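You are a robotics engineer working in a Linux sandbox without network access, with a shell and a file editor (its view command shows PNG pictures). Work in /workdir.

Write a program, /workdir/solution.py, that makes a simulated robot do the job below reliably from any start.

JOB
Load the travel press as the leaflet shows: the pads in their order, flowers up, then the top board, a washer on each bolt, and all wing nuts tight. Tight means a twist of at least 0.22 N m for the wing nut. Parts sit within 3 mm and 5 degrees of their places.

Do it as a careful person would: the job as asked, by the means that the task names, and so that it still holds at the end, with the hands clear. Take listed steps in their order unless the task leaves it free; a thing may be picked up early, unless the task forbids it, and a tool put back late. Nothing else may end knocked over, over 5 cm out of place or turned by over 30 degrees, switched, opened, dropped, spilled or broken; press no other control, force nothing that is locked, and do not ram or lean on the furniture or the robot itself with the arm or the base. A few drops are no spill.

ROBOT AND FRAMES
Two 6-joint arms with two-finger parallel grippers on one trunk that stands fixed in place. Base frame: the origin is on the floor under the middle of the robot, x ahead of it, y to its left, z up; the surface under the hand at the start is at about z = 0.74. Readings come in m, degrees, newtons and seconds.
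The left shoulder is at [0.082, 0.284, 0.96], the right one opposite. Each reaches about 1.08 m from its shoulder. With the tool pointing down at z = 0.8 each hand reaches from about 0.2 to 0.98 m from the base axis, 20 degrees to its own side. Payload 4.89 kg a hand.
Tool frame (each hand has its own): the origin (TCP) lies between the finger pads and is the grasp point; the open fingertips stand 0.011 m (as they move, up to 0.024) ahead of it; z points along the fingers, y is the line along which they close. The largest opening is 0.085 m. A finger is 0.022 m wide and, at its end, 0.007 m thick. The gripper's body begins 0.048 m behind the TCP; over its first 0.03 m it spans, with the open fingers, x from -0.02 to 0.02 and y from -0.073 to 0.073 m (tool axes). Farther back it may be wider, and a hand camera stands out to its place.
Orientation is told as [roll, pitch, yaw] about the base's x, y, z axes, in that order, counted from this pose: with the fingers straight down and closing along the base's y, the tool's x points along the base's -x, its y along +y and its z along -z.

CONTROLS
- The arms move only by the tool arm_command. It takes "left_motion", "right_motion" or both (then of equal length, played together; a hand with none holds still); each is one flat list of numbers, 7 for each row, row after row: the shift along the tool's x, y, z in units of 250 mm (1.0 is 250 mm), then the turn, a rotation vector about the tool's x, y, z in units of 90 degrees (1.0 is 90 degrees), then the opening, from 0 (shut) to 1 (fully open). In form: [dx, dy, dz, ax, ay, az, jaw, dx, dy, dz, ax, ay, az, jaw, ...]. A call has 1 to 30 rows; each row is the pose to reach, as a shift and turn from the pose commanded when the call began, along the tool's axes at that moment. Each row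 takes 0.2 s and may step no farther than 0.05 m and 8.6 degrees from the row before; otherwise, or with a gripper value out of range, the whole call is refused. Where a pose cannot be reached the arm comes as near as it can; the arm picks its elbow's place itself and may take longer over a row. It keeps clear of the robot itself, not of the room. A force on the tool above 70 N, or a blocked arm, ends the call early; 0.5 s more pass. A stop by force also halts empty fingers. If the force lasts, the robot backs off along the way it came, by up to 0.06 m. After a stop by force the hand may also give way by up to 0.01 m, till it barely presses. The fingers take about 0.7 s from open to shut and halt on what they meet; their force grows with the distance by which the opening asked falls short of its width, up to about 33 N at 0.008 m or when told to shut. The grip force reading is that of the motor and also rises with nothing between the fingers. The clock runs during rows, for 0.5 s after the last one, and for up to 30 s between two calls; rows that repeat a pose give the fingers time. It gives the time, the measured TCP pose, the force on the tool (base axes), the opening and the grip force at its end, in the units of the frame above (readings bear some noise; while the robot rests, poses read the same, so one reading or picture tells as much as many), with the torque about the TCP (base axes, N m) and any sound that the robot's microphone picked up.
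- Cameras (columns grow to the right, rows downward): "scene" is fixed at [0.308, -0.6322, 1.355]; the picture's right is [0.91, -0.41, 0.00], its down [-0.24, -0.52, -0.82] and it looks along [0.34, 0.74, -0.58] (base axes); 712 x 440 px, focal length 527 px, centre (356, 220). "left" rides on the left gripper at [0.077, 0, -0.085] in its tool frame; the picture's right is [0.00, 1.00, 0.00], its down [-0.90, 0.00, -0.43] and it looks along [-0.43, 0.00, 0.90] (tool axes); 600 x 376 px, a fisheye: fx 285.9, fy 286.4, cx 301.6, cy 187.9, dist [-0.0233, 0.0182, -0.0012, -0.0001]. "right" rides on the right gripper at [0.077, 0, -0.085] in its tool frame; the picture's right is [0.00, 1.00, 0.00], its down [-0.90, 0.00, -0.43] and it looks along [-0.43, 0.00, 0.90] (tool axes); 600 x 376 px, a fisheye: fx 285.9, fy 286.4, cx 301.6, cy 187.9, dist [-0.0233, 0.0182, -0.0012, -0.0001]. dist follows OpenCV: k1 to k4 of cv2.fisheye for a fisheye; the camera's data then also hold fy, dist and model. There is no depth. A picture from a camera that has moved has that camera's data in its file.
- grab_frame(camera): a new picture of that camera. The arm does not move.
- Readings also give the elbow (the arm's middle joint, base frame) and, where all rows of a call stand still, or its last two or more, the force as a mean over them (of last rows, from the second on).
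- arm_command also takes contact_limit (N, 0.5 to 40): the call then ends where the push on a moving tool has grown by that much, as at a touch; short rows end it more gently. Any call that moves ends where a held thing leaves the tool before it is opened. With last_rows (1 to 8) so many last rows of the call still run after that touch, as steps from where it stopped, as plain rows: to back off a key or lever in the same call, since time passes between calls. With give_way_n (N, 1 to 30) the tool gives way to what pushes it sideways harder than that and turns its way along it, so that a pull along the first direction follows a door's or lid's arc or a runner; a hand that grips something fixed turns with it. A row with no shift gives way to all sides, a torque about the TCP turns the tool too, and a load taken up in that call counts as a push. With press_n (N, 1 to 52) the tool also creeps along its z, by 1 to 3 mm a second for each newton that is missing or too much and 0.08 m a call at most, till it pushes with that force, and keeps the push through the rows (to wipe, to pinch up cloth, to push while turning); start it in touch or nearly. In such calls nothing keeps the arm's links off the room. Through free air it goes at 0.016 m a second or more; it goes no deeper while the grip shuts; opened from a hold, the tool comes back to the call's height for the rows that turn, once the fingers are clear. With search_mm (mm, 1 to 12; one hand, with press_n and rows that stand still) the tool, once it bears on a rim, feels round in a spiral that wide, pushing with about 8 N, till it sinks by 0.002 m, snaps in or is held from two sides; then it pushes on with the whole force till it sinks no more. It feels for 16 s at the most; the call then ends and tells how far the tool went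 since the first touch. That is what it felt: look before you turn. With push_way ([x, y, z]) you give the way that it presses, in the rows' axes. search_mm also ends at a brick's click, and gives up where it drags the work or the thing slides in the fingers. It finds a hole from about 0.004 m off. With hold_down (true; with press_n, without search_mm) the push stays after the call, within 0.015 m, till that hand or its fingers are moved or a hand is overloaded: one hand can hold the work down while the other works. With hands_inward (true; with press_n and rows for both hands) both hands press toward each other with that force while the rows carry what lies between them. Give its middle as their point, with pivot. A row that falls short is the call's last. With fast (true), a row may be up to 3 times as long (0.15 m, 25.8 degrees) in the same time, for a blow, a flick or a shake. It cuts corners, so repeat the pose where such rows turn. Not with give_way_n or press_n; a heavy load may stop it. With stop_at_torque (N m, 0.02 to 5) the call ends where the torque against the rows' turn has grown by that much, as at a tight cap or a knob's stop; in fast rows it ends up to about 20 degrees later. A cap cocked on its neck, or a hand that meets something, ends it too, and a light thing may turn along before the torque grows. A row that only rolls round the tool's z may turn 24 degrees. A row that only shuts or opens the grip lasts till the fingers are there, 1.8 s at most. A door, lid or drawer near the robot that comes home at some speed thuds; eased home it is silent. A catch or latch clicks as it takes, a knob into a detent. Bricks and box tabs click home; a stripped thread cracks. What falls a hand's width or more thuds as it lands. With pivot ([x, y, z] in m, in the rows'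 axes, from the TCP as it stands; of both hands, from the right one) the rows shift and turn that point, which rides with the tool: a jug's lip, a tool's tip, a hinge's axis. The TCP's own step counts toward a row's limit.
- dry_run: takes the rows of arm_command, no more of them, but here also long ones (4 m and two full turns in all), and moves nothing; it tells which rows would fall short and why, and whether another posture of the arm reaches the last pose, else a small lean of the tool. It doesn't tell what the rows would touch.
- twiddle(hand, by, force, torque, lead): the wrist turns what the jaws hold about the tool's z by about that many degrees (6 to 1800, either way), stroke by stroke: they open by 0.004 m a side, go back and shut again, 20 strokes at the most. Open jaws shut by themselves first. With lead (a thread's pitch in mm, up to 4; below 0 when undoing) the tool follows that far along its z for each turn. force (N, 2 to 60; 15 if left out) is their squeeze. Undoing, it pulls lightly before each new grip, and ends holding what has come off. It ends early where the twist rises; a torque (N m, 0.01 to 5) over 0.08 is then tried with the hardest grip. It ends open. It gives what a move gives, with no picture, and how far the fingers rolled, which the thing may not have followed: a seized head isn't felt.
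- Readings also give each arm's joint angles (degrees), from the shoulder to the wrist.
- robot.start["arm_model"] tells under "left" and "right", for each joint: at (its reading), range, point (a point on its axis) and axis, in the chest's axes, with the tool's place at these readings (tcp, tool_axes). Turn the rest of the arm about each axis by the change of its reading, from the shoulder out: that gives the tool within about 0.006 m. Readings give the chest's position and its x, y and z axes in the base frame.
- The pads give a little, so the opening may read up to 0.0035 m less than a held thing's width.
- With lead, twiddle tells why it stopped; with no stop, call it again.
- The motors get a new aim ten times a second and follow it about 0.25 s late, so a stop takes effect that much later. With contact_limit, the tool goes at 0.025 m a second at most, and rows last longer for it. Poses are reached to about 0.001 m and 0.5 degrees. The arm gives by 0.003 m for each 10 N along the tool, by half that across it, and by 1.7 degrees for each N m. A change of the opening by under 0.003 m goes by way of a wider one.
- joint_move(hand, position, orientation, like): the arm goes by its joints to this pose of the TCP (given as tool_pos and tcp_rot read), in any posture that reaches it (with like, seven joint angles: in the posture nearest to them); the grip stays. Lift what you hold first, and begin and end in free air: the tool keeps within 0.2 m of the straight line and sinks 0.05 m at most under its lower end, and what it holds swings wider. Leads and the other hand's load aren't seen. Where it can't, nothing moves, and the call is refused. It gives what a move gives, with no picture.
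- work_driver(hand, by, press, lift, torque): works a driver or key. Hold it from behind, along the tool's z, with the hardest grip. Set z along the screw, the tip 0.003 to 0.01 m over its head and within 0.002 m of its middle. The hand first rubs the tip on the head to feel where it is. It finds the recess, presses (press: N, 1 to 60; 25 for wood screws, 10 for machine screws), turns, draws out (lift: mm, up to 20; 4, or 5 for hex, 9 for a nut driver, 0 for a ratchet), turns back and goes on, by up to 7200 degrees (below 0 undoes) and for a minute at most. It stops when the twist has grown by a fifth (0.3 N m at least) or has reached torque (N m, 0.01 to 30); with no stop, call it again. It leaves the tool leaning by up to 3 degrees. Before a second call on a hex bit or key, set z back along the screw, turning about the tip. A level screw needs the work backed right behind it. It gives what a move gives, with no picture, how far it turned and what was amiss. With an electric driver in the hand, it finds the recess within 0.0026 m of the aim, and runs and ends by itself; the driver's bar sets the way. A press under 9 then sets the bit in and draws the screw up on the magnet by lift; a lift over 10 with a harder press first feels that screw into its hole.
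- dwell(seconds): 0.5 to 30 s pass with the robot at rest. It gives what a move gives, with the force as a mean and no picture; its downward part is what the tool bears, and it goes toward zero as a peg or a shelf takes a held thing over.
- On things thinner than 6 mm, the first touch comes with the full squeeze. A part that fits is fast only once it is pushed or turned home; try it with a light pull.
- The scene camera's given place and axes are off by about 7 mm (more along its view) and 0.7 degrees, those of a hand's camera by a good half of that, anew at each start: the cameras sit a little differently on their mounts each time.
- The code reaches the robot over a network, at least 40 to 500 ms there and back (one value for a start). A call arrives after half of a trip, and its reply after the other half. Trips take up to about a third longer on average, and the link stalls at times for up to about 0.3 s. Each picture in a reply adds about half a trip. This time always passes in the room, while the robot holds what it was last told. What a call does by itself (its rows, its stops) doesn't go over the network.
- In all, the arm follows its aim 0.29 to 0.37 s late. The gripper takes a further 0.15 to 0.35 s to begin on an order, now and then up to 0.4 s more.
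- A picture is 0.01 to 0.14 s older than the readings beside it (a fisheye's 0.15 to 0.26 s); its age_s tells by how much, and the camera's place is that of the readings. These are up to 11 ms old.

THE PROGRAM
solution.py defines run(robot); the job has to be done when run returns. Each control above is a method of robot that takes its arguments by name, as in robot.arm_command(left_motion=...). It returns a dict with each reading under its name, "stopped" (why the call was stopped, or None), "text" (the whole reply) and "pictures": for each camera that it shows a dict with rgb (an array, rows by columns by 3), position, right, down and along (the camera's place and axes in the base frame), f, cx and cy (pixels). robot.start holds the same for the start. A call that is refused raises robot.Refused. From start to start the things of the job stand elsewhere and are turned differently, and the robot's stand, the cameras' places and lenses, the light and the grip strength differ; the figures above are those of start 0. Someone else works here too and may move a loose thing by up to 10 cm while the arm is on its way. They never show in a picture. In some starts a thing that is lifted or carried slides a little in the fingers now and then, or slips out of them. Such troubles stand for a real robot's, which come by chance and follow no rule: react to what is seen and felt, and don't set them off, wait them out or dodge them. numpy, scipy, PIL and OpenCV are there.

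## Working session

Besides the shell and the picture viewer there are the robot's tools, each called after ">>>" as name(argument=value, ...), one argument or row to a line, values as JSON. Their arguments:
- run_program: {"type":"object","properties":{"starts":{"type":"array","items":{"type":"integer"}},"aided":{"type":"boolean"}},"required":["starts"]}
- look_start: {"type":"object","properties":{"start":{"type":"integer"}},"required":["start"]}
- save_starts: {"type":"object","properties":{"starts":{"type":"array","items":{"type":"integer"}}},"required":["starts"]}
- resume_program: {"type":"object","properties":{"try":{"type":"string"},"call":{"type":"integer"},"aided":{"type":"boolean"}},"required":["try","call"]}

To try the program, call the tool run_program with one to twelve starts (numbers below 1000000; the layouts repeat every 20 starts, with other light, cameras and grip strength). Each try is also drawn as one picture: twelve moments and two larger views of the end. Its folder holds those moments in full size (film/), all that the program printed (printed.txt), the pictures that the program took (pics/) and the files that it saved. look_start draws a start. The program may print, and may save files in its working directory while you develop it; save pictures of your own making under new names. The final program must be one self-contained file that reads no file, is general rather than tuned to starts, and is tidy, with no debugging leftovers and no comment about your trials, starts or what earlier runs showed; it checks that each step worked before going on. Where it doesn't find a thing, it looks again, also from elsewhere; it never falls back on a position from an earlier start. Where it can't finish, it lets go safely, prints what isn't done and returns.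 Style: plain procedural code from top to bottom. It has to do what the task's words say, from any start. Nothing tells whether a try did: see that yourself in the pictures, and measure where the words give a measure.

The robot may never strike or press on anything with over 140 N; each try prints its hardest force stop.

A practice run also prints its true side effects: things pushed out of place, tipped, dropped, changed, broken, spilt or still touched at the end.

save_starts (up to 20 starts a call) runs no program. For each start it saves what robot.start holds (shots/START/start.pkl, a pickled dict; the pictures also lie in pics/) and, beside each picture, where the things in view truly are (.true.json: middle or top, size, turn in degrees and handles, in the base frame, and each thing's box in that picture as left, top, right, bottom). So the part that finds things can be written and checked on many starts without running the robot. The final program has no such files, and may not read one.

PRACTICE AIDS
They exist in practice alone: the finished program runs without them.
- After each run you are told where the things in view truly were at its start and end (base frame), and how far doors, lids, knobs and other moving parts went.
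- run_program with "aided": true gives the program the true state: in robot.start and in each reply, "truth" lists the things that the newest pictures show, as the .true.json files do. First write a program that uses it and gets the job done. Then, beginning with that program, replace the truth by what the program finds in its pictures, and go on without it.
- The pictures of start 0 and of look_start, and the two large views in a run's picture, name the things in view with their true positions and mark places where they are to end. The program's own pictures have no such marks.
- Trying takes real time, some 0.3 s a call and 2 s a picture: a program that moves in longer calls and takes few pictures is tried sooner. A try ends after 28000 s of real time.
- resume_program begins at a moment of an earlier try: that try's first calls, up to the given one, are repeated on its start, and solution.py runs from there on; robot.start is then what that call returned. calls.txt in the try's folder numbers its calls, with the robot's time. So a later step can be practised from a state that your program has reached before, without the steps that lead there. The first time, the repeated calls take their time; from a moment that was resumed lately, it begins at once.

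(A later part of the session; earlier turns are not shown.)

```bash
cd /workdir; cat src/a_head.py src/b_move.py
```

```text
"""Load the travel press: five pads, the top board, four washers, four tight wing nuts.

Lengths are in metres and angles in degrees. A pose is (position, rotation matrix) in the
base frame; a place is (x, y, yaw) of a thing that lies flat.
"""
import itertools

import cv2
import numpy as np
from scipy.optimize import least_squares
from scipy.spatial.transform import Rotation

# The kit, and the order of the pads on its leaflet.
PAD_ORDER = ["green", "yellow", "pink", "blue", "white"]
MAT_HALF, MAT_THICK, RAIL_HALF = (0.16, 0.42), 0.009, 0.005
STAND_HALF, STAND_HEIGHT = 0.036, 0.024
PAD_HALF, PAD_SIDE, PAD_THICK = 0.062, 0.0385, 0.004
BOARD_HALF, BASE_THICK, TOP_THICK = 0.07, 0.015, 0.01
HANDLE_HALF, HANDLE_HEIGHT = (0.008, 0.031), 0.022
BOLT_SPAN, BOLT_RADIUS, BOLT_HEIGHT = 0.054, 0.004, 0.056
WASHER_RADIUS, WASHER_HOLE, WASHER_THICK, STRIP_HEIGHT = 0.012, 0.0042, 0.002, 0.008
WASHER_JAW = 2 * WASHER_RADIUS + 0.012
NUT_SPAN, NUT_HEIGHT, NUT_HOLE, PITCH = 0.039, 0.02, 0.0045, 0.00125
BOSS_RADIUS, BOSS_HEIGHT, WING_HALF = 0.0076, 0.009, 0.0019
BOSS_FLAT = 22  # the angle between the wings and a pair of flats on the nut's boss
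WING = np.array([(7, 1.5), (12, 4), (19.3, 12.5), (19.3, 17.5), (15.5, 20), (11, 18.5), (6.5, 9)]) / 1000
PRESS_HEIGHT = BASE_THICK + len(PAD_ORDER) * PAD_THICK + TOP_THICK
TIGHT = 0.36  # N m at the wrist: the 0.22 asked for, and a margin for the noise of its reading
CORNERS = [(1, 1), (-1, 1), (1, -1), (-1, -1)]

# The robot.
SIDE = {"left": 1, "right": -1}
OTHER = {"left": "right", "right": "left"}
TABLE_ABOUT = 0.74
UPPER_ARM, FOREARM = 0.425, 0.392
OPEN = 0.085
LENS = np.array([0.077, 0.0, -0.085])
DOWN = np.diag([-1.0, 1.0, -1.0])
UP = np.array([0.0, 0.0, 1.0])

rig = {}   # the robot and its newest readings
arms = {}  # for each hand: the commanded pose and opening, and its camera's correction
kit = {}   # where the things were last seen


class Mishap(Exception):
    """A step did not work."""


# ---------------------------------------------------------------- geometry

def turned(vector):
    return cv2.Rodrigues(np.radians(np.asarray(vector, float)))[0]


def rx(angle):
    return turned([angle, 0, 0])


def ry(angle):
    return turned([0, angle, 0])


def rz(angle):
    return turned([0, 0, angle])


def turn_of(rot):
    return Rotation.from_matrix(rot).as_rotvec(degrees=True)


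def wrap(angle, period=360):
    return (angle + period / 2) % period - period / 2


def length(vectors):
    return np.linalg.norm(vectors, axis=-1)


def unit(vectors):
    return vectors / (length(vectors)[..., None] + 1e-12)


def bearing(vector):
    return np.degrees(np.arctan2(vector[1], vector[0]))


def flat(place, height=0.0):
    """The pose of a place, at a height over the mat."""
    return np.array([place[0], place[1], kit["level"] + height]), rz(place[2])


def outer(pose, points):
    return pose[0] + np.asarray(points, float) @ pose[1].T


def inner(pose, points):
    return (np.asarray(points, float) - pose[0]) @ pose[1]


def chain(pose, within):
    return outer(pose, within[0]), pose[1] @ within[1]


def relative(pose, other):
    return inner(pose, other[0]), pose[1].T @ other[1]


def inverse(pose):
    return relative(pose, (np.zeros(3), np.eye(3)))


def raised(pose, by):
    return pose[0] + UP * by, pose[1]


def gap_between(pose, other):
    return length(pose[0] - other[0]) + 0.002 * length(turn_of(pose[1].T @ other[1]))


def tilt_of(rot):
    return np.degrees(np.arccos(np.clip(rot[2, 2], -1, 1)))


def polygon(corners, step=0.004):
    """Points along an anticlockwise outline, and its direction at each."""
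    corners = np.array([[x, y, 0.0] for x, y in corners])
    points, ways = [], []
    for a, b in zip(corners, np.roll(corners, -1, axis=0)):
        count = max(2, int(length(b - a) / step))
        points += [a + (b - a) * (i + 1) / (count + 1) for i in range(count)]
        ways += [unit(b - a)] * count
    return np.array(points), np.array(ways)


def oblong(x, y, step=0.004):
    return polygon([(x, -y), (x, y), (-x, y), (-x, -y)], step)


def circle(radius, count=36):
    angles = np.arange(count) * 2 * np.pi / count
    spokes = np.stack([np.cos(angles), np.sin(angles), 0 * angles], axis=1)
    return radius * spokes, np.cross(UP, spokes)


def pad_outline():
    a, b = PAD_HALF, PAD_SIDE
    return polygon([(a, -b), (a, b), (b, a), (-b, a), (-a, b), (-a, -b), (-b, -a), (b, -a)], 0.003)


def placed(pose, outline):
    return outer(pose, outline[0]), outline[1] @ pose[1].T


def joined(outlines):
    return tuple(np.concatenate(part) for part in zip(*outlines))


PAD_EDGE = pad_outline()
BOARD_EDGE = oblong(BOARD_HALF, BOARD_HALF, 0.0025)
WING_EDGE = polygon(WING, 0.0012)


# ---------------------------------------------------------------- the arms

def measured(hand):
    rot = Rotation.from_euler("xyz", rig[hand + "_tcp_rot"], degrees=True).as_matrix()
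    return np.array(rig[hand + "_tool_pos"], float), rot @ DOWN


def opening(hand):
    return rig[hand + "_opening"]


def tip(jaw):
    """How far the fingertips stand ahead of the TCP."""
    return float(np.interp(jaw, [0, 0.024, 0.04, 0.06, OPEN], [0.024, 0.024, 0.0227, 0.019, 0.011]))


def gripper_pieces(jaw):
    """Points on the fingers, their links, the palm and the camera, in the tool frame."""
    def piece(a, b, count):
        across = np.linspace(0, 1, 5)
        rings = np.linspace(a, b, count)
        return np.array([[x * (2 * u - 1), y0 + (y1 - y0) * v, z] for x, y0, y1, z in rings
                         for u in across for v in across if u in (0, 1) or v in (0, 1)])

    y, z = jaw / 2, tip(jaw)
    finger = [piece([0.011, y, y + 0.007, z], [0.011, y, y + 0.007, z - 0.007], 2),
              piece([0.011, y, y + 0.013, z - 0.007], [0.011, y, y + 0.013, z - 0.038], 7),
              piece([0.02, y + 0.002, y + 0.031, z - 0.04], [0.02, 0.005, 0.064 + 0.12 * jaw, z - 0.09], 9)]
    pieces = finger + [points * [1, -1, 1] for points in finger]
    pieces.append(np.concatenate([circle(0.04, 20)[0] - UP * back for back in np.linspace(0.078, 0.2, 8)]))
    pieces.append(piece([0.02, -0.018, 0.018, 0.01], [0.02, -0.018, 0.018, -0.035], 4) + LENS + [0.006, 0, 0])
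    return pieces


def shoulder(hand):
    return np.array([0.06, 0.42 * SIDE[hand], 0.0]) + rig["chest position"]


def posture(hand, pose):
    """The arm at a tool pose: its wrist's middle, the forearm's end, its heading, and if it gets there."""
    wrist = pose[0] - 0.242 * pose[1][:, 2]
    span = wrist - shoulder(hand)
    heading = bearing(span) + SIDE[hand] * np.degrees(np.arcsin(0.134 / max(length(span[:2]), 0.14)))
    across = rz(heading)[:, 1]
    link = np.cross(pose[1][:, 2], across)
    forearm = wrist - 0.1 * unit(link) + 0.127 * SIDE[hand] * across
    possible = (0.22 < length(forearm - shoulder(hand)) < 0.811 and length(link) > 0.3
                and pose[1][:, 0] @ unit(link) < np.cos(np.radians(12)))
    return wrist, forearm, heading, possible


def arm_points(hand, pose):
    """Middles of balls of about 0.06 m radius that cover an arm; the first four cover its hand."""
    wrist, forearm, heading, _ = posture(hand, pose)
    across, span = rz(heading)[:, 1], forearm - shoulder(hand)
    along = min(UPPER_ARM, (UPPER_ARM ** 2 - FOREARM ** 2 + span @ span) / (2 * length(span)))
    elbow = shoulder(hand) + unit(span) * along + np.cross(unit(span), across) * np.sqrt(UPPER_ARM ** 2 - along ** 2)
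    return np.concatenate([[outer(pose, LENS * [0.7, 1, 1])], np.linspace(outer(pose, [0, 0, -0.03]), wrist, 5),
                           np.linspace(wrist, forearm, 4), np.linspace(forearm, elbow, 8),
                           np.linspace(elbow, shoulder(hand), 8) - 0.135 * SIDE[hand] * across])


def reachable(hand, pose):
    wrist, _, _, possible = posture(hand, pose)
    return possible and length((wrist - shoulder(OTHER[hand]))[:2]) > 0.3


def hands_apart(hand, pose, other_pose=None):
    others = arm_points(OTHER[hand], other_pose or arms[OTHER[hand]]["pose"])
    return length(arm_points(hand, pose)[:, None] - others).min()


def call(control, **arguments):
    try:
        reply = getattr(rig["robot"], control)(**arguments)
    except rig["robot"].Refused as refusal:
        raise Mishap(f"{control} was refused: {refusal}")
    rig.update({key: value for key, value in reply.items() if key.startswith(("left_", "right_"))})
    return reply


def numbers_of(start, rows):
    return [float(value) for position, rot, jaw in rows
            for value in (*inner(start, position) / 0.25, *turn_of(start[1].T @ rot) / 90, jaw / OPEN)]


def rows_along(hand, way, step=0.045, turn=8.3):
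    """Rows through the (position, rotation, opening) points of a way; None keeps a value."""
    rows = [(*arms[hand]["pose"], arms[hand]["jaw"])]
    for point in way:
        last = rows[-1]
        position, rot, jaw = (old if new is None else new for old, new in zip(last, point))
        swing = turn_of(last[1].T @ rot)
        count = int(max(1, np.ceil(length(position - last[0]) / step), np.ceil(length(swing) / turn)))
        rows += [(last[0] + (position - last[0]) * share, last[1] @ turned(swing * share), jaw)
                 for share in np.arange(1, count + 1) / count]
    return rows[1:]


def holds(hand):
    """Whether the fingers stand as far apart as their load is wide."""
    return -0.003 < opening(hand) - arms[hand]["load"] < 0.006


def track(hand, rows, reply, pressed):
    """Follow the commanded pose through a call. A stop leaves it in doubt, which later readings mend."""
    arm, start, (position, rot) = arms[hand], arms[hand]["pose"], measured(hand)
    arm["pose"], arm["jaw"] = rows[-1][:2], rows[-1][2]
    if reply["stopped"] and "row's line" in reply["text"]:
        way, axis = unit(rows[-1][0] - start[0]), unit(turn_of(start[1].T @ rows[0][1]).round(6))
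        arm["pose"] = (start[0] + way * (way @ (position - start[0])),
                       start[1] @ turned(axis * (axis @ turn_of(start[1].T @ rot))))
        arm["doubt"] = arm["doubt"] + 0.3 * way ** 2
    elif reply["stopped"] or pressed or gap_between(arm["pose"], (position, rot)) > 0.01:
        arm["pose"], arm["doubt"] = (position, rot), np.ones(3)
    elif length(np.array(rig[hand + "_force"])) < 2.5 and length(rows[-1][0] - start[0]) > 0.002:
        share = arm["doubt"] / (arm["doubt"] + 2)
        arm["pose"] = arm["pose"][0] + share * (position - arm["pose"][0]), arm["pose"][1]
        arm["doubt"] = arm["doubt"] * (1 - share)


def play(hand, rows, **options):
    """Run rows, and tell whether the touch or the twist that was asked for ended them."""
    while rows:
        part, rows = rows[:30], rows[30:]
        reply = call("arm_command", **{hand + "_motion": numbers_of(arms[hand]["pose"], part)}, **options)
        track(hand, part, reply, "press_n" in options)
        stopped = reply["stopped"] or ""
        if arms[hand]["load"] and not holds(hand):
            arms[hand]["load"] = opening(hand) if opening(hand) > 0.001 else None
            raise Mishap("the part slipped")
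        if "left the tool" in stopped:
            done = np.argmin([gap_between(row, arms[hand]["pose"]) for row in part])
            rows = rows_along(hand, part[done:] + rows)
        elif "asked" in stopped:
            return True
        elif stopped:
            raise Mishap(stopped)
        elif "out of reach" in reply["text"] and not rows and gap_between(part[-1], measured(hand)) > 0.006:
            raise Mishap(f"the {hand} arm fell short")
    return False


def move(hand, position=None, rot=None, jaw=None, step=0.045, turn=8.3, **options):
    return play(hand, rows_along(hand, [(position, rot, jaw)], step, turn), **options)


def shift(hand, by, **options):
    return move(hand, arms[hand]["pose"][0] + by, **options)


def sink(hand, depth, step=0.002, limit=3):
    """Go down till something is touched, and tell whether it was."""
    return shift(hand, -UP * depth, step=step, contact_limit=limit)


def rolling(row, angle, pace=23):
    """Rows that roll the tool about its own axis, clockwise from above."""
    count = int(np.ceil(abs(angle) / pace))
    return [(row[0], row[1] @ rz(angle * (step + 1) / count), row[2]) for step in range(count)]


def turn_hand(hand, angle, pace, **options):
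    return play(hand, rolling((*arms[hand]["pose"], 0.0), angle, pace), **options)


def centre(hand, point, axes=(1, 1, 0)):
    """Take out the miss that the joints' friction leaves."""
    for _ in range(3):
        miss = (point - measured(hand)[0]) * axes
        if length(miss) > 0.001:
            shift(hand, 0.7 * miss)


def grasp(hand, width):
    """Shut the fingers on a part of a given width, or with None on whatever is there."""
    move(hand, jaw=0.0)
    arms[hand].update({"load": width or max(opening(hand), 0.005), "way back": []})
    if not holds(hand):
        release(hand)
        raise Mishap("the fingers missed the part")


def release(hand, room=0.01):
    arms[hand]["load"] = None
    move(hand, jaw=min(OPEN, opening(hand) + room))


def lean_and_yaw(hand, pose):
    """A tool's rotation as a lean from straight down after a yaw that the last joint can give."""
    axis = np.cross(-UP, pose[1][:, 2])
    lean = unit(axis) * np.degrees(np.arctan2(length(axis), -pose[1][2, 2]))
    heading = posture(hand, pose)[2]
    return np.array([*lean, heading + wrap(bearing(-(turned(-lean) @ pose[1])[:, 0]) - heading)])


def way_to(hand, pose, jaw=None, height=0.135, bulge=0.0):
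    """A way to a pose: up to a height over the mat, across in a line or a bow, and down with a slow end."""
    start = arms[hand]["pose"]
    ends = [np.array([*position[:2], max(position[2], kit["level"] + height)]) for position in (start[0], pose[0])]
    first, last = lean_and_yaw(hand, start), lean_and_yaw(hand, pose)
    count = int(max(length(ends[1] - ends[0]) / 0.044, length(last - first) / 8)) + 1
    way = [(ends[0], None, None)]
    for share in np.arange(1, count + 1) / count:
        angles = first + (last - first) * share
        position, rot = ends[0] + (ends[1] - ends[0]) * share, turned(angles[:3]) @ rz(angles[3]) @ DOWN
        position += bulge * np.sin(np.pi * share) * unit(np.cross(UP, ends[1] - ends[0]))
        ahead = rz(posture(hand, (position, rot))[2])[:, 0]
        tries = (position - ahead * back for back in (0, 0.015, 0.03, -0.02, 0.05, -0.04, 0.08))
        way.append((next((spot for spot in tries if reachable(hand, (spot, rot))), position), rot, jaw))
    return way + [(pose[0] + UP * 0.004, None, None), (pose[0] + UP * 0.001, None, None), (*pose, None)]


def allowed(hand, way):
    """Whether the robot itself finds every point of a way in reach, once an idle other hand has made room."""
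    rows = rows_along(hand, way, step=0.3, turn=45)
    rows = [rows[int(i)] for i in np.linspace(0, len(rows) - 1, min(len(rows), 30))]
    motion = {hand + "_motion": numbers_of(arms[hand]["pose"], rows)}
    try:
        text = call("dry_run", **motion)["text"]
    except Mishap:
        return False
    if "other arm" in text and make_room(hand, rows, 0.25):
        text = call("dry_run", **motion)["text"]
    return "short" not in text


def rest_pose(hand):
    return np.array([0.46, 0.52 * SIDE[hand], kit["level"] + 0.25]), DOWN


def busy(hand):
    return bool(arms[hand]["load"] or arms[hand]["bracing"])


def steer(hand, pose, jaw=None, height=0.135):
    """Go to a pose, by a detour if the other arm is in the way."""
    def rows_by(more, bulge):
        return rows_along(hand, way_to(hand, pose, jaw, height + more, bulge), 0.03 if arms[hand]["load"] else 0.045)

    def room(rows):
        return min(0.12, *(hands_apart(hand, row[:2]) for row in rows))

    rows, at_start = rows_by(0, 0), room([arms[hand]["pose"]])
    if room(rows) < at_start - 0.003:
        detours = itertools.starmap(rows_by, itertools.product((0, 0.12, 0.24), (0, 0.08, -0.08, 0.16, -0.16)))
        rows = max([rows] + [each for each in detours if all(reachable(hand, row) for row in each)],
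                   key=lambda each: round(room(each), 2))
    if room(rows) < min(0.1, at_start - 0.005):
        raise Mishap(f"the {OTHER[hand]} arm is in the way")
    play(hand, rows)


def make_room(hand, poses, needed=0.17):
    """Send the other hand aside if it is idle and near any of these poses; tells whether it went."""
    def room(pose):
        return min(needed, min(hands_apart(hand, each[:2], pose) for each in poses))

    other = OTHER[hand]
    aside = rest_pose(other)[0] + np.array([(0, 0, 0), (6, 10, 0), (16, 6, 0), (12, 20, 0), (26, 16, 0)]) * [-0.01, 0.01 * SIDE[other], 0]
    pose = max([arms[other]["pose"]] + [(spot, DOWN) for spot in aside if gaps_to_room(spot) > 0.08], key=room)
    if busy(other) or gap_between(pose, arms[other]["pose"]) < 0.02:
        return False
    steer(other, pose)
    return True


def travel(hand, pose, jaw=None, height=0.135):
    make_room(hand, rows_along(hand, way_to(hand, pose, jaw, height)))
    steer(hand, pose, jaw, height)
```

```bash
cd /workdir; cat src/c_cam.py src/d_find.py
```

```text
# ---------------------------------------------------------------- pictures

def make_view(picture, hand=None):
    """A picture with its camera's data and a mask of what the own fingers leave free."""
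    view = dict(picture, hand=hand, image=np.asarray(picture["rgb"], np.float32))
    view["given"] = (np.array(picture["position"], float),
                     np.array([picture["right"], picture["down"], picture["along"]], float).T)
    view["pose"] = view["given"]
    view["free"] = np.ones(view["image"].shape[:2], np.float32)
    if hand:
        view["given"] = chain(measured(hand), (LENS, ry(-25.5) @ rz(90)))
        correct(view, arms[hand]["lens"])
        rows, columns = np.indices(view["free"].shape)
        view["free"][np.hypot(columns - view["cx"], rows - view["cy"]) > 1.02 * view["f"]] = 0
        for each in SIDE:
            for piece in gripper_pieces(opening(each))[:6 if each == hand else None]:
                points = outer(measured(each), piece)
                if inner(view["pose"], points)[:, 2].min() > 0:
                    cv2.fillConvexPoly(view["free"], cv2.convexHull(project(view, points).astype(np.int32)), 0)
    return view


def correct(view, lens):
    view["pose"] = outer(view["given"], lens[:3]), view["given"][1] @ turned(lens[3:6])


def project(view, points):
    local = inner(view["pose"], points)
    focal = np.array([view["f"], view.get("fy", view["f"])])
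    if view.get("model") == "fisheye":
        off = length(local[..., :2]) + 1e-12
        angle = np.arctan2(off, local[..., 2])
        scale = angle * np.polyval([*view["dist"][::-1], 1], angle ** 2) / off
    else:
        scale = 1 / np.maximum(local[..., 2], 1e-3)
    return local[..., :2] * scale[..., None] * focal + [view["cx"], view["cy"]]


def sample(image, pixels):
    pixels = np.asarray(pixels, np.float32)
    values = cv2.remap(image, pixels.reshape(len(pixels), -1, 2), None, cv2.INTER_LINEAR)
    return values.reshape(pixels.shape[:-1] + image.shape[2:])


def plan(view, pose, half, step, image=None):
    """The picture laid flat on a plane: values, what is seen, and each cell's point."""
    xs, ys = (np.arange(-round(h / step), round(h / step) + 1) * step for h in half)
    points = outer(pose, np.stack([*np.meshgrid(xs, ys), np.zeros((len(ys), len(xs)))], axis=-1))
    pixels = project(view, points)
    return sample(view["image"] if image is None else image, pixels), sample(view["free"], pixels) > 0.99, points


def brightness(image):
    return image @ np.float32([0.6, 0.25, 0.15])


def greenness(image):
    return (image[..., 1] - image[..., 0]) / (image[..., 1] + image[..., 0] + 10)


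def is_mat(image):
    return (greenness(image) > 0.06) & (image[..., 1] > 1.03 * image[..., 2]) & (image[..., 1] > 20)


def find_edges(view, image, outline, reach):
    """The strongest step across an outline within reach pixels; in a grey image, a step down outward."""
    points, ways = outline
    pixels = project(view, points)
    along = unit(project(view, points + 0.0005 * ways) - pixels)
    normals = np.stack([-along[:, 1], along[:, 0]], axis=1)
    shifts = np.arange(-reach - 1.5, reach + 1.6, 0.5)
    lines = pixels[:, None] + shifts[:, None] * normals[:, None]
    profile = sum(sample(image, lines + k * along[:, None]) for k in (-0.8, 0, 0.8)) / 3
    steps = profile[:, :-4] - profile[:, 4:]
    steps = length(steps) if steps.ndim == 3 else steps
    shifts = shifts[2:-2]
    best = 1 + np.argmax((steps * (1 - 0.3 * (shifts / reach) ** 2))[:, 1:-1], axis=1)
    before, peak, after = (steps[np.arange(len(best)), best + k] for k in (-1, 0, 1))
    shift = shifts[best] + np.clip(0.25 * (after - before) / np.maximum(2 * peak - before - after, 1e-6), -0.5, 0.5)
    seen = sample(view["free"], lines).min(axis=1) > 0.99
    clear = seen & (peak > 8) & (peak >= before) & (peak >= after)
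    return pixels + shift[:, None] * normals, normals, clear, seen


def fit(views, images, model, guess, doubt, reaches=(6, 3, 2)):
    """Adjust numbers till the outline model(numbers, view) lies on edges in the images.

    Gives the numbers and the share of the visible outline that lies on an edge.
    """
    guess, doubt = np.array(guess, float), np.array(doubt, float)
    change = np.zeros(len(guess))
    for reach in reaches:
        found = [find_edges(view, image, model(guess + change * doubt, view), reach)
                 for view, image in zip(views, images)]
        pixels, normals, clear, seen = joined(found)

        def gaps(change):
            drawn = [project(view, model(guess + change * doubt, view)[0]) for view in views]
            return np.concatenate([((np.concatenate(drawn) - pixels) * normals).sum(axis=1)[clear], 0.3 * change])

        change = least_squares(gaps, change, loss="soft_l1", f_scale=0.3, max_nfev=15).x
        change = least_squares(gaps, change, loss="cauchy", f_scale=0.25 * reach, max_nfev=15).x
    good = (np.abs(gaps(change)[:clear.sum()]) < 1.0).sum()
    return guess + change * doubt, good / max(seen.sum(), 0.4 * len(seen))


def slopes(view, pose, half, step, image=None):
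    """The slopes of a picture laid flat, as complex numbers, and each cell's point."""
    values, seen, points = plan(view, pose, half, step, image)
    slope = (cv2.Sobel(values, -1, 1, 0) + 1j * cv2.Sobel(values, -1, 0, 1)) / 8
    slope[cv2.erode(seen.astype(np.uint8), np.ones((3, 3))) == 0] = 0
    return slope, points


def correlate(field, cells, weights):
    """For each cell of a complex field, how well the cells round it agree with weights."""
    cells = np.round(cells).astype(int)
    size = np.abs(cells).max()
    kernel = np.zeros((2 * size + 1, 2 * size + 1), np.complex64)
    np.add.at(kernel, (cells[:, 1] + size, cells[:, 0] + size), weights / np.abs(weights).sum())
    return sum(cv2.filter2D(np.float32(part(field)), -1, np.float32(part(kernel)), borderType=cv2.BORDER_CONSTANT)
               for part in (np.real, np.imag))


def peaks(scores, count, apart):
    """The best cells of a stack of score maps, as (score, map's number, cell)."""
    best, found = np.max(scores, axis=0).astype(np.float32), []
    for _ in range(count):
        cell = np.unravel_index(np.argmax(best), best.shape)
        found.append((float(best[cell]), int(np.argmax([score[cell] for score in scores])), cell))
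        cv2.circle(best, (int(cell[1]), int(cell[0])), int(apart), -1e9, -1)
    return found


# ---------------------------------------------------------------- finding things in pictures

def find_mat(views, step=0.005):
    """The place of the green mat, its x away from the robot, and the share of it that shows."""
    evidence = 0
    for view in views:
        values, seen, points = plan(view, flat((0.65, 0, 0)), (0.65, 1.0), step)
        grey = np.ptp(values, axis=-1) < 0.12 * values.max(axis=-1)
        evidence = evidence + seen * (is_mat(values) - 0.15 * grey - 0.02)
    evidence, yaws, scores = np.float32(np.clip(evidence, -0.2, 1)), np.arange(-90, 90, 1.5), []
    size = int(length(MAT_HALF) / step) + 1
    for yaw in yaws:
        corners = cv2.boxPoints(((size, size), tuple(2 * half / step for half in MAT_HALF), yaw))
        kernel = cv2.fillConvexPoly(np.zeros((2 * size + 1,) * 2, np.float32), np.int32(np.round(corners)), 1)
        scores.append(cv2.filter2D(evidence, -1, kernel / kernel.sum(), borderType=cv2.BORDER_CONSTANT))
    share, which, cell = peaks(scores, 1, 1)[0]
    away = bearing(points[cell])
    return np.array([*points[cell][:2], away + wrap(yaws[which] - away, 180)]), share


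def find_sheets(view, outline, plane, half, count, step=0.002):
    """Places on a plane where the outline of a pad or a board encloses a bright patch, as (score, place)."""
    slope, points = slopes(view, plane, (half + 0.1,) * 2, step, brightness(view["image"]))
    yaws, scores = np.arange(-45, 45, 2.5) + kit["mat"][2], []
    for yaw in yaws:
        spots, ways = placed((np.zeros(3), rz(yaw)), outline)
        scores.append(correlate(slope / (np.abs(slope) + 5), spots[:, :2] / step, 1j * ways[:, 0] - ways[:, 1]))
        scores[-1][np.abs(points - plane[0]).max(axis=-1) > half] = -1
    return [(score, np.array([*points[cell][:2], yaws[which]])) for score, which, cell in peaks(scores, count, 0.06 / step)]


def sheet_name(view, face, pad):
    """Which pad or board has its face at a pose, told by its print, since glare can bleach its ground."""
    values, seen, points = plan(view, face, (0.058, 0.058), 0.002)
    radius = length(points - face[0])
    rim, middle = seen & (radius > 0.053) & (radius < 0.066), seen & (radius < 0.045)
    if rim.sum() < 100 or middle.sum() < 600:
        return None
    ground = np.median(values[rim], axis=0) + 1
    values = np.where(seen[..., None], values + 1, ground)
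    dots, blots = (1 - (values / cv2.morphologyEx(values, cv2.MORPH_CLOSE, np.ones((size, size))))[middle] for size in (7, 21))
    marks = np.argsort(blots[:, 1])[-len(blots) // 8:]
    red, green, blue = values[middle][marks].mean(axis=0)
    darkness, redness = min(blots[marks, 1].mean(), 1 - green / ground[1]), 3 * (red - green) / (red + green + blue)
    if not pad:
        return "top" if darkness > 0.28 else "base"
    if darkness > 0.25 and redness < -0.06:
        return "green"
    if darkness > 0.35 and redness > 0.17:
        return "yellow" if ground[2] < 0.94 * ground[1] else "blue"
    return "pink" if (dots[:, 2] - dots[:, 0] > 0.3).sum() > 3 else "white"


def sheet_edges(name, place, height, eye):
    """The top edges of a pad or board that stand against the ground as seen from an eye, in its own axes."""
    points, ways = PAD_EDGE if name in PAD_ORDER else BOARD_EDGE
    away = ((inner(flat(place, height), eye) - points) * np.cross(ways, UP)).sum(axis=1) < 0
    return points[away] - UP * (0 if name in PAD_ORDER else 0.001), ways[away]


def widened(view, outline, blur):
    """An outline as blur and glare widen it."""
    points, ways = outline
    return points + np.cross(ways, UP) * blur * length(points - view["pose"][0])[:, None], ways


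def see_sheet(view, name, about, height, half, cover=None):
    """The place of a pad or board whose top is at a height, and how well it shows; or None.

    A cover is the name and the height of a pad that leaves only the board's corners bare.
    """
    for score, place in find_sheets(view, PAD_EDGE if name in PAD_ORDER else BOARD_EDGE, flat((*about[:2], 0), height), half, 6):
        shown, shown_height = cover or (name, height)
        if score > (0.25 if cover else 0.42) and sheet_name(view, flat(place, shown_height), shown in PAD_ORDER) == shown:
            place[2] = about[2] + wrap(place[2] - about[2], 90)
            points, ways = sheet_edges(name, place, height, view["pose"][0])
            bare = np.abs(points[:, :2]).min(axis=1) >= (PAD_SIDE + 0.008 if cover else 0)
            numbers, share = fit([view], [brightness(view["image"])],
                                 lambda n, view: widened(view, placed(flat(n, height), (points[bare], ways[bare])), n[3]),
                                 [*place, 0.001], [0.003, 0.003, 2, 0.001])
            if share > (0.55 if cover or name in kit["laid"] else 0.76):
                return numbers[:3], score
    return None


def by_handle(view, face):
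    """The top board's pose such that its dark handle lies along its y."""
    def shade(pose):
        values, _, _ = plan(view, chain(pose, (UP * HANDLE_HEIGHT, np.eye(3))), (0.004, 0.026), 0.002)
        return np.median(brightness(values))
    return min(face, (face[0], face[1] @ rz(90)), key=shade)


def round_edges(toward, radius, hole, height):
    """The edges of a ring or a pin on the z axis that show in a direction."""
    rim, ways = circle(radius, int(radius * 5000) + 8)
    near, far = (height, 0) if toward[2] > 0 else (0, height)
    edges = [(rim + UP * near, ways)]
    if hole:
        edges.append((rim[::2] * hole / radius + UP * near, ways[::2]))
    if height * length(toward[:2]) > 0.002:
        edges.append((rim[rim @ toward > 0] + UP * far, ways[rim @ toward > 0]))
        line = np.linspace(0.1, 0.9, 7)[:, None] * UP * height
        edges += [(line + side * radius * unit(np.cross(UP, toward)), line * 0 + UP) for side in (1, -1)]
    return joined(edges)


def washer_edges(toward):
    points, ways = round_edges(toward, WASHER_RADIUS, WASHER_HOLE, WASHER_THICK)
    return points - UP * WASHER_THICK / 2, ways


def nut_edges(toward):
    """The edges of a wing nut that show in a direction; its wings lie along y, its middle at the origin."""
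    edges = [round_edges(toward, BOSS_RADIUS, NUT_HOLE, BOSS_HEIGHT)]
    outward = np.cross(WING_EDGE[1], UP)
    for side, face in CORNERS:
        axes = np.array([[0, side, 0], [0, 0, 1], [0, 0, 0]])
        shows = (face * toward[0] > 0) | (outward @ axes @ toward > 0.3)
        edges.append((WING_EDGE[0][shows] @ axes + [face * WING_HALF, 0, 0], WING_EDGE[1][shows] @ axes))
        edges.append((WING[3:6] @ axes[:2] + [face * WING_HALF / 2, 0, 0], np.tile([1.0, 0, 0], (3, 1))))
    points, ways = joined(edges)
    rays = points[:, None] + np.arange(0.001, 0.04, 0.001)[:, None] * toward
    radius = length(rays[..., :2])
    in_boss = (radius < BOSS_RADIUS - 2e-4) & (radius > NUT_HOLE + 2e-4) & (np.abs(rays[..., 2] / BOSS_HEIGHT - 0.5) < 0.48)
    profile = np.stack([np.abs(rays[..., 1]), rays[..., 2], 0 * radius], axis=-1)
    in_wing = (profile @ outward.T - (WING_EDGE[0] * outward).sum(axis=1)).max(axis=-1) < -2e-4
    shows = ~(in_boss | in_wing & (np.abs(rays[..., 0]) < WING_HALF - 2e-4)).any(axis=1) & (np.abs(ways @ toward) < 0.9)
    return points[shows] - UP * NUT_HEIGHT / 2, ways[shows]


def match_shape(views, shape, rots, about, half, step=0.0007, count=1):
    """Poses, level with a point and round it, at which a metal part's edges show best, as (score, pose)."""
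    scores = 0
    for view in views:
        slope, points = slopes(view, (about, np.eye(3)), (half + max(0.03, 34 * step),) * 2, step)
        grain = (slope ** 2).sum(axis=-1)
        grain /= np.abs(grain) + 40
        toward, maps = unit(view["pose"][0] - about), []
        for rot in rots:
            spots, ways = (part - part[:, 2:] * toward / toward[2] for part in placed((0, rot), shape(toward @ rot)))
            ways = unit(ways)
            maps.append(correlate(grain, spots[:, :2] / step, (1j * ways[:, 0] - ways[:, 1]) ** 2))
        scores = scores + np.array(maps) / len(views)
    scores[:, np.abs(points - about).max(axis=-1) > half] = -1
    return [(score, (points[cell], rots[which])) for score, which, cell in peaks(scores, count, 0.015 / step)]


def fit_shape(views, shape, pose, doubt, reaches=(3, 2, 1.5)):
    """Lay a metal part's edges on those in the pictures; the doubt is told in the part's own axes."""
    edges = {id(view): shape(unit(inner(pose, view["pose"][0]))) for view in views}

    def moved(numbers):
        return outer(pose, numbers[:3]), pose[1] @ turned(numbers[3:])

    numbers, share = fit(views, [view["image"] for view in views], lambda n, view: placed(moved(n), edges[id(view)]),
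                         np.zeros(6), doubt, reaches)
    return moved(numbers), share


def see_shape(views, shape, about, guesses):
    """How well a loose part shows near a point, and its pose; each guess is some rotations and a height."""
    def refined(pose):
        pose = fit_shape(views, shape, pose, [0.002] * 3 + [6] * 3)[0]
        return match_shape(views, shape, [pose[1]], pose[0], 1e-4)[0]

    found = [match_shape(views, shape, rots, flat([*about[:2], 0], height)[0], 0.018)[0] for rots, height in guesses]
    return max((refined(pose) for _, pose in sorted(found, key=lambda each: -each[0])[:3]), key=lambda each: each[0])


def see_fallen(views, name, about):
    """The pose of the face of a pad or the top board that lies or leans within 4 cm of a point; or None."""
    def edges(toward):
        return PAD_EDGE if name in PAD_ORDER else BOARD_EDGE

    leans = [np.eye(3)] + [turned(rz(way)[:, 0] * tilt) for way in range(0, 360, 45) for tilt in (12, 24, 36)]
    rots = [rz(kit["mat"][2]) @ lean @ rz(yaw) for lean in leans for yaw in range(-42, 45, 6)]
    found = [match_shape(views, edges, rots, flat([*about[:2], 0], height)[0], 0.04, 0.003)[0] for height in (0.012, 0.028, 0.044, 0.06)]
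    found = [fit_shape(views, edges, pose, [0.004] * 3 + [6] * 3, (6, 4, 3, 2)) for score, pose in found if score > 0.4
             and any(sheet_name(view, pose, name in PAD_ORDER) == name for view in views)]
    face, share = max(found, key=lambda each: each[1], default=(None, 0))
    log("fallen", name, brief(about), share)
    return face if share > 0.6 else None


def see_nut(views, about):
    standing = [rz(yaw) for yaw in range(0, 180, 4)]
    leaning = [rz(yaw) @ lean for yaw in range(0, 360, 10) for lean in (rx(20), rx(42), ry(25), ry(48))]
    lying = [rz(yaw) @ ry(92) @ rz(roll) for yaw in range(0, 360, 10) for roll in (-17, 17)]
    toppled = [rz(yaw) @ ry(118) for yaw in range(0, 360, 8)]
    ways = [(standing, NUT_HEIGHT / 2), (leaning, 0.0125), (lying, 0.0072), (toppled, 0.006)]
    return see_shape(views, nut_edges, about, [(rots, floor + height) for floor in floors(about) for rots, height in ways])


def metal_spots(view, count=14, step=0.0015):
    """Points on the table or the mat where something small, grey and jagged shows."""
    under = flat([*view["pose"][0][:2], 0], 0.004)
    half = 0.8 * (view["pose"][0][2] - under[0][2])
    slope, points = slopes(view, under, (half, half), step, view["image"].min(axis=-1))
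    values, _, _ = plan(view, under, (half, half), step)
    gaudy = (np.ptp(values, axis=-1) > 0.25 * values.max(axis=-1)) & (values[..., 0] > values[..., 1])
    grain = slope ** 2 / (np.abs(slope) ** 2 + 60) * (cv2.dilate(np.uint8(gaudy), np.ones((5, 5))) == 0)
    size, real, imaginary = (cv2.GaussianBlur(np.float32(part(grain)), (0, 0), 0.008 / step)
                             for part in (np.abs, np.real, np.imag))
    jagged = (size - np.hypot(real, imaginary)) * cv2.resize(np.float32(free_ground(view, points[::4, ::4])), size.shape)
    return [(score, points[cell]) for score, _, cell in peaks([jagged], count, 0.028 / step) if score > 0.02]


def see_washer(views, about):
    level = [([np.eye(3)], floor + WASHER_THICK / 2) for floor in floors(about) + [STRIP_HEIGHT]]
    leaning = [([rz(yaw) @ ry(28) for yaw in range(0, 360, 30)], floor + 0.0065) for floor in floors(about)]
    return see_shape(views, washer_edges, about, level + leaning)


def rings(view, about, half, count=1):
    """Where a washer's rim shows, level with a point and round it, as (score, middle)."""
    found = match_shape([view], lambda toward: circle(WASHER_RADIUS + 0.0002, 60), [np.eye(3)], about, half, 0.0008, count)
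    return [(score, pose[0]) for score, pose in found]


def bolt_edges(toward):
    """The edges of a bolt's tapered end that show in a direction, with its top at the origin."""
    edges = [circle(0.003, 16)]
    if length(toward[:2]) > 0.2:
        line = np.linspace(-0.002, -0.009, 10)[:, None] * UP
        edges += [(line + side * (0.0033 - 0.04 * line[:, 2:]) * unit(np.cross(UP, toward)), line * 0 + UP) for side in (1, -1)]
    return joined(edges)
```

```bash
cd /workdir; cat src/e_room.py src/f_survey.py
```

```text
# ---------------------------------------------------------------- room to move and to look

def bolt_top(corner):
    return outer(flat(kit["press"], BOLT_HEIGHT), [BOLT_SPAN * corner[0], BOLT_SPAN * corner[1], 0])


def blocks():
    """What stands on the mat, as (name, place, half sizes, lowest, highest)."""
    yaw, press = kit["mat"][2], kit["press"]
    rail = outer(flat(kit["mat"]), [MAT_HALF[0] - RAIL_HALF, 0, 0])
    found = [("rail", (*rail[:2], yaw), (RAIL_HALF, MAT_HALF[1]), -1, STAND_HEIGHT),
             ("press", press, (BOARD_HALF,) * 2, -1, kit["stack"])]
    found += [("bolt", (*bolt_top(corner)[:2], press[2]), (BOLT_RADIUS,) * 2, -1, BOLT_HEIGHT) for corner in CORNERS]
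    found += [("wings", (*bolt_top(corner)[:2], press[2]), (NUT_SPAN / 2,) * 2, PRESS_HEIGHT + 0.01, BOLT_HEIGHT + 0.014)
              for corner in kit["started"]]
    found += [("stand", place, (STAND_HALF,) * 2, -1, STAND_HEIGHT) for place in kit["stands"].values()]
    found += [("strip", (*spot[:2], yaw), (0.017, 0.006), -1, STRIP_HEIGHT) for spot in kit["strips"]]
    found += [("washer", (*spot[:2], yaw), (WASHER_RADIUS,) * 2, -1, 0.01) for spot in kit["washers"]]
    found += [("nut", (*spot[:2], yaw), (0.015, 0.015), -1, ground(spot) + NUT_HEIGHT) for spot in kit["nuts"]]
    for name, (place, height) in kit["sheets"].items():
        found.append((name, place, (BOARD_HALF if name == "top" else PAD_HALF,) * 2, -1, height))
        if name == "top":
            found.append(("handle", place, HANDLE_HALF, height, height + HANDLE_HEIGHT))
    return found


def off_mat(points):
    """How far outside the mat points lie."""
    return (np.abs(inner(flat(kit["mat"]), points)[..., :2]) - MAT_HALF).max(axis=-1)


def ground(points):
    return np.where(off_mat(points) < 0.002, 0, -MAT_THICK)


def floors(point, reach=0.02):
    """The heights of the surfaces on which a small part near a point may lie."""
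    point = flat([*point[:2], 0])[0]
    tops = [high for name, place, half, _, high in blocks() if name in ("press", "stand")
            and (np.abs(inner(flat(place), point)[:2]) - half).max() < reach]
    return tops + [0.0] * bool(off_mat(point) < reach) + [-MAT_THICK] * bool(off_mat(point) > -reach)


def gaps_to_room(points):
    """How far points are from the leaflet that leans back behind the mat, and from the furniture beyond its far corners."""
    x, y, z = np.moveaxis(inner(flat(kit["mat"]), points), -1, 0)
    return np.minimum(MAT_HALF[0] + 0.065 + 0.45 * z - x, np.maximum(MAT_HALF[0] + 0.02 - x, MAT_HALF[1] + 0.2 - np.abs(y)))


def gaps_to_things(points, but=()):
    """How far points are from the things on the mat and round it."""
    gaps = gaps_to_room(points)
    for name, place, half, low, high in blocks():
        if name not in but:
            middle = flat(place, (low + high) / 2)
            gaps = np.minimum(gaps, (np.abs(inner(middle, points)) - [*half, (high - low) / 2]).max(axis=-1))
    return gaps


def free_ground(view, points):
    """Where points lie near the mat with no known thing on them or in the way of the camera."""
    rays = unit(view["pose"][0] - points)
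    hidden = [gaps_to_things(points + rays * way, ("strip",)) < 0.003 for way in np.arange(0, 0.08, 0.008)]
    return ~np.any(hidden, axis=0) & (off_mat(points) < 0.14) & (gaps_to_room(points) > 0.05)


def clearance(hand, pose, jaw, but=()):
    """The least gap between an arm and the things; below zero if it is out of reach, in the ground or was blocked twice."""
    alike = [other for other in kit["blocked"]
             if length(other[0] - pose[0]) < 0.01 and np.abs(np.diag(other[1].T @ pose[1])).min() > 0.98]
    if len(alike) > 1 or not reachable(hand, pose):
        return -1.0
    fingers, balls = outer(pose, np.concatenate(gripper_pieces(jaw))), arm_points(hand, pose)[4:12]
    points = np.concatenate([fingers, balls])
    radius = 0.06 * (np.arange(len(points)) >= len(fingers))
    if (points[:, 2] - radius < kit["level"] + ground(points)).any():
        return -1.0
    return (gaps_to_things(points, but) - radius).min()


def hands_for(point):
    """Both hands, the nearer one first."""
    return sorted(SIDE, key=lambda hand: -SIDE[hand] * inner(flat(kit["mat"]), [*point[:2], 0])[1])


def camera_poses(hand, spot, height, facing, lean, avoid):
    """Tool poses that bring a hand's camera to a height over a spot, the handiest first."""
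    others = list(avoid) + [arms[OTHER[hand]]["pose"]] * busy(OTHER[hand])
    for more, turn in sorted(itertools.product((0, 20, 35), range(-160, 181, 20)), key=lambda c: 4 * c[0] + abs(c[1])):
        rot = rz(facing + turn) @ ry(max(lean, more)) @ DOWN
        pose = flat([*spot[:2], 0], height)[0] - rot @ LENS, rot
        if clearance(hand, pose, OPEN) > 0.015 and all(hands_apart(hand, pose, other) > 0.15 for other in others):
            yield pose


def picture(hand):
    call("dwell", seconds=0.5)
    return make_view(call("grab_frame", camera=hand)["pictures"][hand], hand)


def look(hands, spot, height, facing=None, lean=0, avoid=()):
    """A picture from a height over a spot, by the first of the hands that gets there; or None."""
    for hand in hands:
        now = bearing(-arms[hand]["pose"][1][:, 0])
        for pose in itertools.islice(camera_poses(hand, spot, height, now if facing is None else facing, lean, avoid), 6):
            jaw = None if arms[hand]["load"] else OPEN
            if allowed(hand, way_to(hand, pose, jaw)):
                travel(hand, pose, jaw)
                return picture(hand)
    return None


def look_near(hands, spot, height, **options):
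    """Like look, but from farther aside and higher up if need be."""
    view = look(hands, spot, height, **options)
    for back, turn in itertools.product((0.04, 0.08, 0.13, 0.2), (0, 70, -70)):
        facing = bearing(spot[:2] - shoulder(hands[0])[:2]) - SIDE[hands[0]] * turn
        view = view or look(hands, spot[:2] - rz(facing)[:2, 0] * back, height + 0.4 * back, **dict(options, facing=facing))
    if not view:
        raise Mishap("no camera gets near enough")
    return view


def look_down(place):
    """A picture of a pad or a board from right above."""
    hands = hands_for(place)
    return look_near(hands, place, 0.25, facing=-SIDE[hands[0]] * 20, lean=15)


def look_round(spot, height):
    """Three pictures of a spot from different places."""
    views = [look_near(hands_for(spot), spot, height + 0.01, facing=kit["mat"][2], lean=10)]
    hand, eye = views[0]["hand"], views[0]["pose"][0]
    facing = bearing(-arms[hand]["pose"][1][:, 0])
    return views + [look_near([hand], eye + rz(facing) @ [-1, side, 0] * 0.37 * height, height, facing=facing, lean=10)
                    for side in (1, -1)]


# ---------------------------------------------------------------- taking stock

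def locate_mat():
    views = [make_view(call("grab_frame", camera="scene")["pictures"]["scene"])]
    views += [make_view(shot, name) for name, shot in rig["robot"].start["pictures"].items() if name in SIDE]
    for hand, y in (("right", -0.1), ("left", 0.3), ("right", -0.45), (None, None)):
        kit["mat"], share = find_mat(views)
        if share > 0.3:
            kit["press"] = kit["mat"].copy()
            return
        if hand:
            travel(hand, (np.array([0.5, y, kit["level"] + 0.34]), DOWN), OPEN)
            views.append(picture(hand))
    raise Mishap("the mat is not in sight")


def overview(x, y, height=0.34, turn=0, hands=None):
    spot = outer(flat(kit["mat"]), [x, y, 0])
    return look_near(hands or hands_for(spot), spot, height, facing=kit["mat"][2] + turn, lean=15)


def best_sighting(views, name, heights):
    """The place and the height at which a pad or board shows best in any of the pictures; or None."""
    found = [(seen[1], seen[0], height) for view in views for height in heights
             for seen in [see_sheet(view, name, [*view["pose"][0][:2], kit["mat"][2]], height, 0.25)] if seen]
    return max(found, key=lambda each: each[0])[1:] if found else None


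def calibrate(hand, views, sheets):
    """Find how the camera sits on the hand, such that the sheets lie in one place in all its pictures."""
    edges = {(id(view), name): sheet_edges(name, *sheets[name], view["pose"][0]) for view in views for name in sheets
             if length(sheets[name][0][:2] - view["pose"][0][:2]) < 1.1 * (view["pose"][0][2] - kit["level"])}

    def model(numbers, view):
        correct(view, numbers)
        return joined([widened(view, placed(flat(place, sheets[name][1]), edges[id(view), name]), numbers[6])
                       for name, place in zip(sheets, numbers[7:].reshape(-1, 3)) if (id(view), name) in edges])

    guess = np.concatenate([arms[hand]["lens"], [0.001]] + [place for place, _ in sheets.values()])
    doubt = [0.005] * 3 + [0.5] * 3 + [0.003] + [0.01, 0.01, 3] * len(sheets)
    numbers, share = fit(views, [brightness(view["image"]) for view in views], model, guess, doubt, (14, 9, 5, 3, 2))
    if share < 0.6:
        raise Mishap(f"the pictures of the {hand} camera do not agree")
    arms[hand]["lens"] = numbers[:6]
    for view in views:
        correct(view, numbers)
    sheets.update({name: (place, sheets[name][1]) for name, place in zip(sheets, numbers[7:].reshape(-1, 3))})


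def note_metal(views):
    """Note where loose washers and nuts seem to lie, the clearest first."""
    def clearest(found, least, taken):
        spots = []
        for score, spot in sorted(found, key=lambda each: -each[0]):
            if score > least and off_mat(spot) < 0.14 and all(length((spot - other)[:2]) > 0.022 for other in spots + taken):
                spots.append(spot)
        return spots

    def rims(view, height):
        under = flat([*view["pose"][0][:2], 0], height)[0]
        return rings(view, under, 0.7 * (view["pose"][0][2] - under[2]), 10)

    kit.update(washers=[], nuts=[])
    low = [(score, spot) for view in views for height in (STRIP_HEIGHT + 0.001, -0.002) for score, spot in rims(view, height)
           if free_ground(view, spot)]
    high = [(score, spot) for view in views if "top" in kit["laid"] for score, spot in rims(view, PRESS_HEIGHT)
            if kit["stack"] in floors(spot, 0)]
    washers = clearest(low + high, 0.63, [bolt_top(corner) for corner in kit["washered"]])
    kit.update(washers=washers, nuts=clearest([each for view in views for each in metal_spots(view)], 0.33, washers))


def survey():
    """Find the parts and calibrate both hand cameras on them."""
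    kit.update(sheets={}, stands={}, strips=[], washers=[], nuts=[], stack=BASE_THICK,
               laid=[], washered=[], started=[], snug=[], tried=[], blocked=[])
    locate_mat()
    views = []
    for hand in sorted(SIDE, key=lambda hand: -abs(measured(hand)[0][1] - kit["mat"][1])):
        side = SIDE[hand]
        for x, y, height in ((-0.08, 0.36, 0.34), (0.05, 0.3, 0.32), (-0.08, 0.16, 0.33), (0.06, 0.1, 0.32), (-0.02, 0.06, 0.2)):
            views.append(overview(x, side * y, height, 0, [hand]))
        for turn in (-75, 75):
            views.append(overview(-0.02, side * 0.08, 0.24, side * turn - kit["mat"][2], [hand]))
    heights = dict({name: [STAND_HEIGHT + PAD_THICK, PAD_THICK] for name in PAD_ORDER}, base=[BASE_THICK], top=[TOP_THICK])
    wide = [view for view in views if view["pose"][0][2] > kit["level"] + 0.3]
    sheets = {name: best_sighting(wide, name, heights[name][:1]) or best_sighting(views, name, heights[name])
              for name in heights}
    if not all(sheets.values()):
        raise Mishap("not in sight: " + ", ".join(name for name in sheets if not sheets[name]))
    for hand in SIDE:
        calibrate(hand, [view for view in views if view["hand"] == hand], sheets)
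    rim = tuple(part[oblong(*MAT_HALF, 0.01)[0][:, 0] < 0.14] for part in oblong(*MAT_HALF, 0.01))
    kit["mat"], _ = fit(wide, [400 * greenness(view["image"]) for view in wide], lambda n, view: placed(flat(n), rim),
                        find_mat(wide)[0], [0.01, 0.01, 1], (10, 5, 3))
    kit["press"], kit["sheets"] = sheets.pop("base")[0], sheets
    kit["stands"] = {name: place for name, (place, height) in sheets.items() if height > STAND_HEIGHT}
    note_metal(wide)
    kit["strips"] = list(kit["washers"])


def see_bolts(view, place):
    """The place of the bolts that stand out of the top board, told by their washers where they have one."""
    edges = []
    for corner in CORNERS:
        end = np.array([*np.multiply(corner, BOLT_SPAN), BOLT_HEIGHT])
        if corner in kit["washered"]:
            edges.append(placed((end + UP * (PRESS_HEIGHT + 0.001 - BOLT_HEIGHT), np.eye(3)), circle(WASHER_RADIUS, 60)))
        else:
            edges.append(placed((end, np.eye(3)), bolt_edges(unit(inner(flat(place), view["pose"][0]) - end))))
    numbers, share = fit([view], [view["image"]], lambda n, view: placed(flat(n, n[3]), joined(edges)),
                         [*place, 0], [0.001, 0.001, 0.6, 0.001], (3, 2, 1.5))
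    return numbers[:3] if share > 0.4 else place


def see_press(view):
    """Note the place of the press, if it shows with the layer on top that it should have by now."""
    name = (["base"] + kit["laid"])[-1]
    if name in PAD_ORDER:
        seen = see_sheet(view, "base", kit["press"], BASE_THICK, 0.12, (name, kit["stack"]))
    else:
        seen = see_sheet(view, name, kit["press"], kit["stack"], 0.12)
    if seen:
        kit["press"] = see_bolts(view, seen[0]) if name == "top" else seen[0]
    return bool(seen)


def locate_press(hands, avoid=(), height=0.25, facing=None):
    """Look at the press from right above, and give that picture."""
    facing = -SIDE[hands[0]] * 60 if facing is None else facing
    for more in (0, 0.08, 0, 0.03):
        before = kit["press"]
        view = look_near(hands, before, height + more, facing=facing, lean=14, avoid=avoid)
        if see_press(view) and length(kit["press"][:2] - before[:2]) < 0.02:
            return view
    raise Mishap("the press does not look as it should")


def search_sheet(name):
    """The pose of a pad or the top board that has fallen anywhere on the mat, and a picture of it."""
    mat = flat(kit["mat"])
    last = inner(mat, [*kit["sheets"][name][0][:2], kit["level"]])
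    for y in sorted(np.arange(-3, 4) * 0.21 + last[1], key=lambda y: abs(y - 0.9 * last[1])):
        if abs(y) < MAT_HALF[1] + 0.05:
            views = look_round(outer(mat, [0, y, 0]), 0.3)
            spots = [np.array([x, y + aside, 0]) for x in np.arange(-0.175, 0.15, 0.07) for aside in (0, 0.07, -0.07)]
            for spot in sorted(spots, key=lambda spot: length(spot - last)):
                face = see_fallen(views, name, outer(mat, spot))
                if face:
                    highest = face[0][2] - kit["level"] + BOARD_HALF * length(face[1][:2, 2])
                    kit["sheets"][name] = np.array([*face[0][:2], bearing(face[1][:, 0])]), highest
                    return face, views[1]
    raise Mishap("it is not in sight")


def locate_sheet(name):
    """The pose of the face of a loose pad or the top board, from right above or else by a search."""
    for _ in range(2):
        before = kit["sheets"][name][0]
        view = look_down(before)
        found = best_sighting([view], name, [TOP_THICK] if name == "top" else [STAND_HEIGHT + PAD_THICK, PAD_THICK])
        kit["sheets"][name] = found or kit["sheets"][name]
        if length(kit["sheets"][name][0][:2] - before[:2]) < 0.03:
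            break
    face, view = (flat(*found), view) if found else search_sheet(name)
    return by_handle(view, face) if name == "top" else face
```

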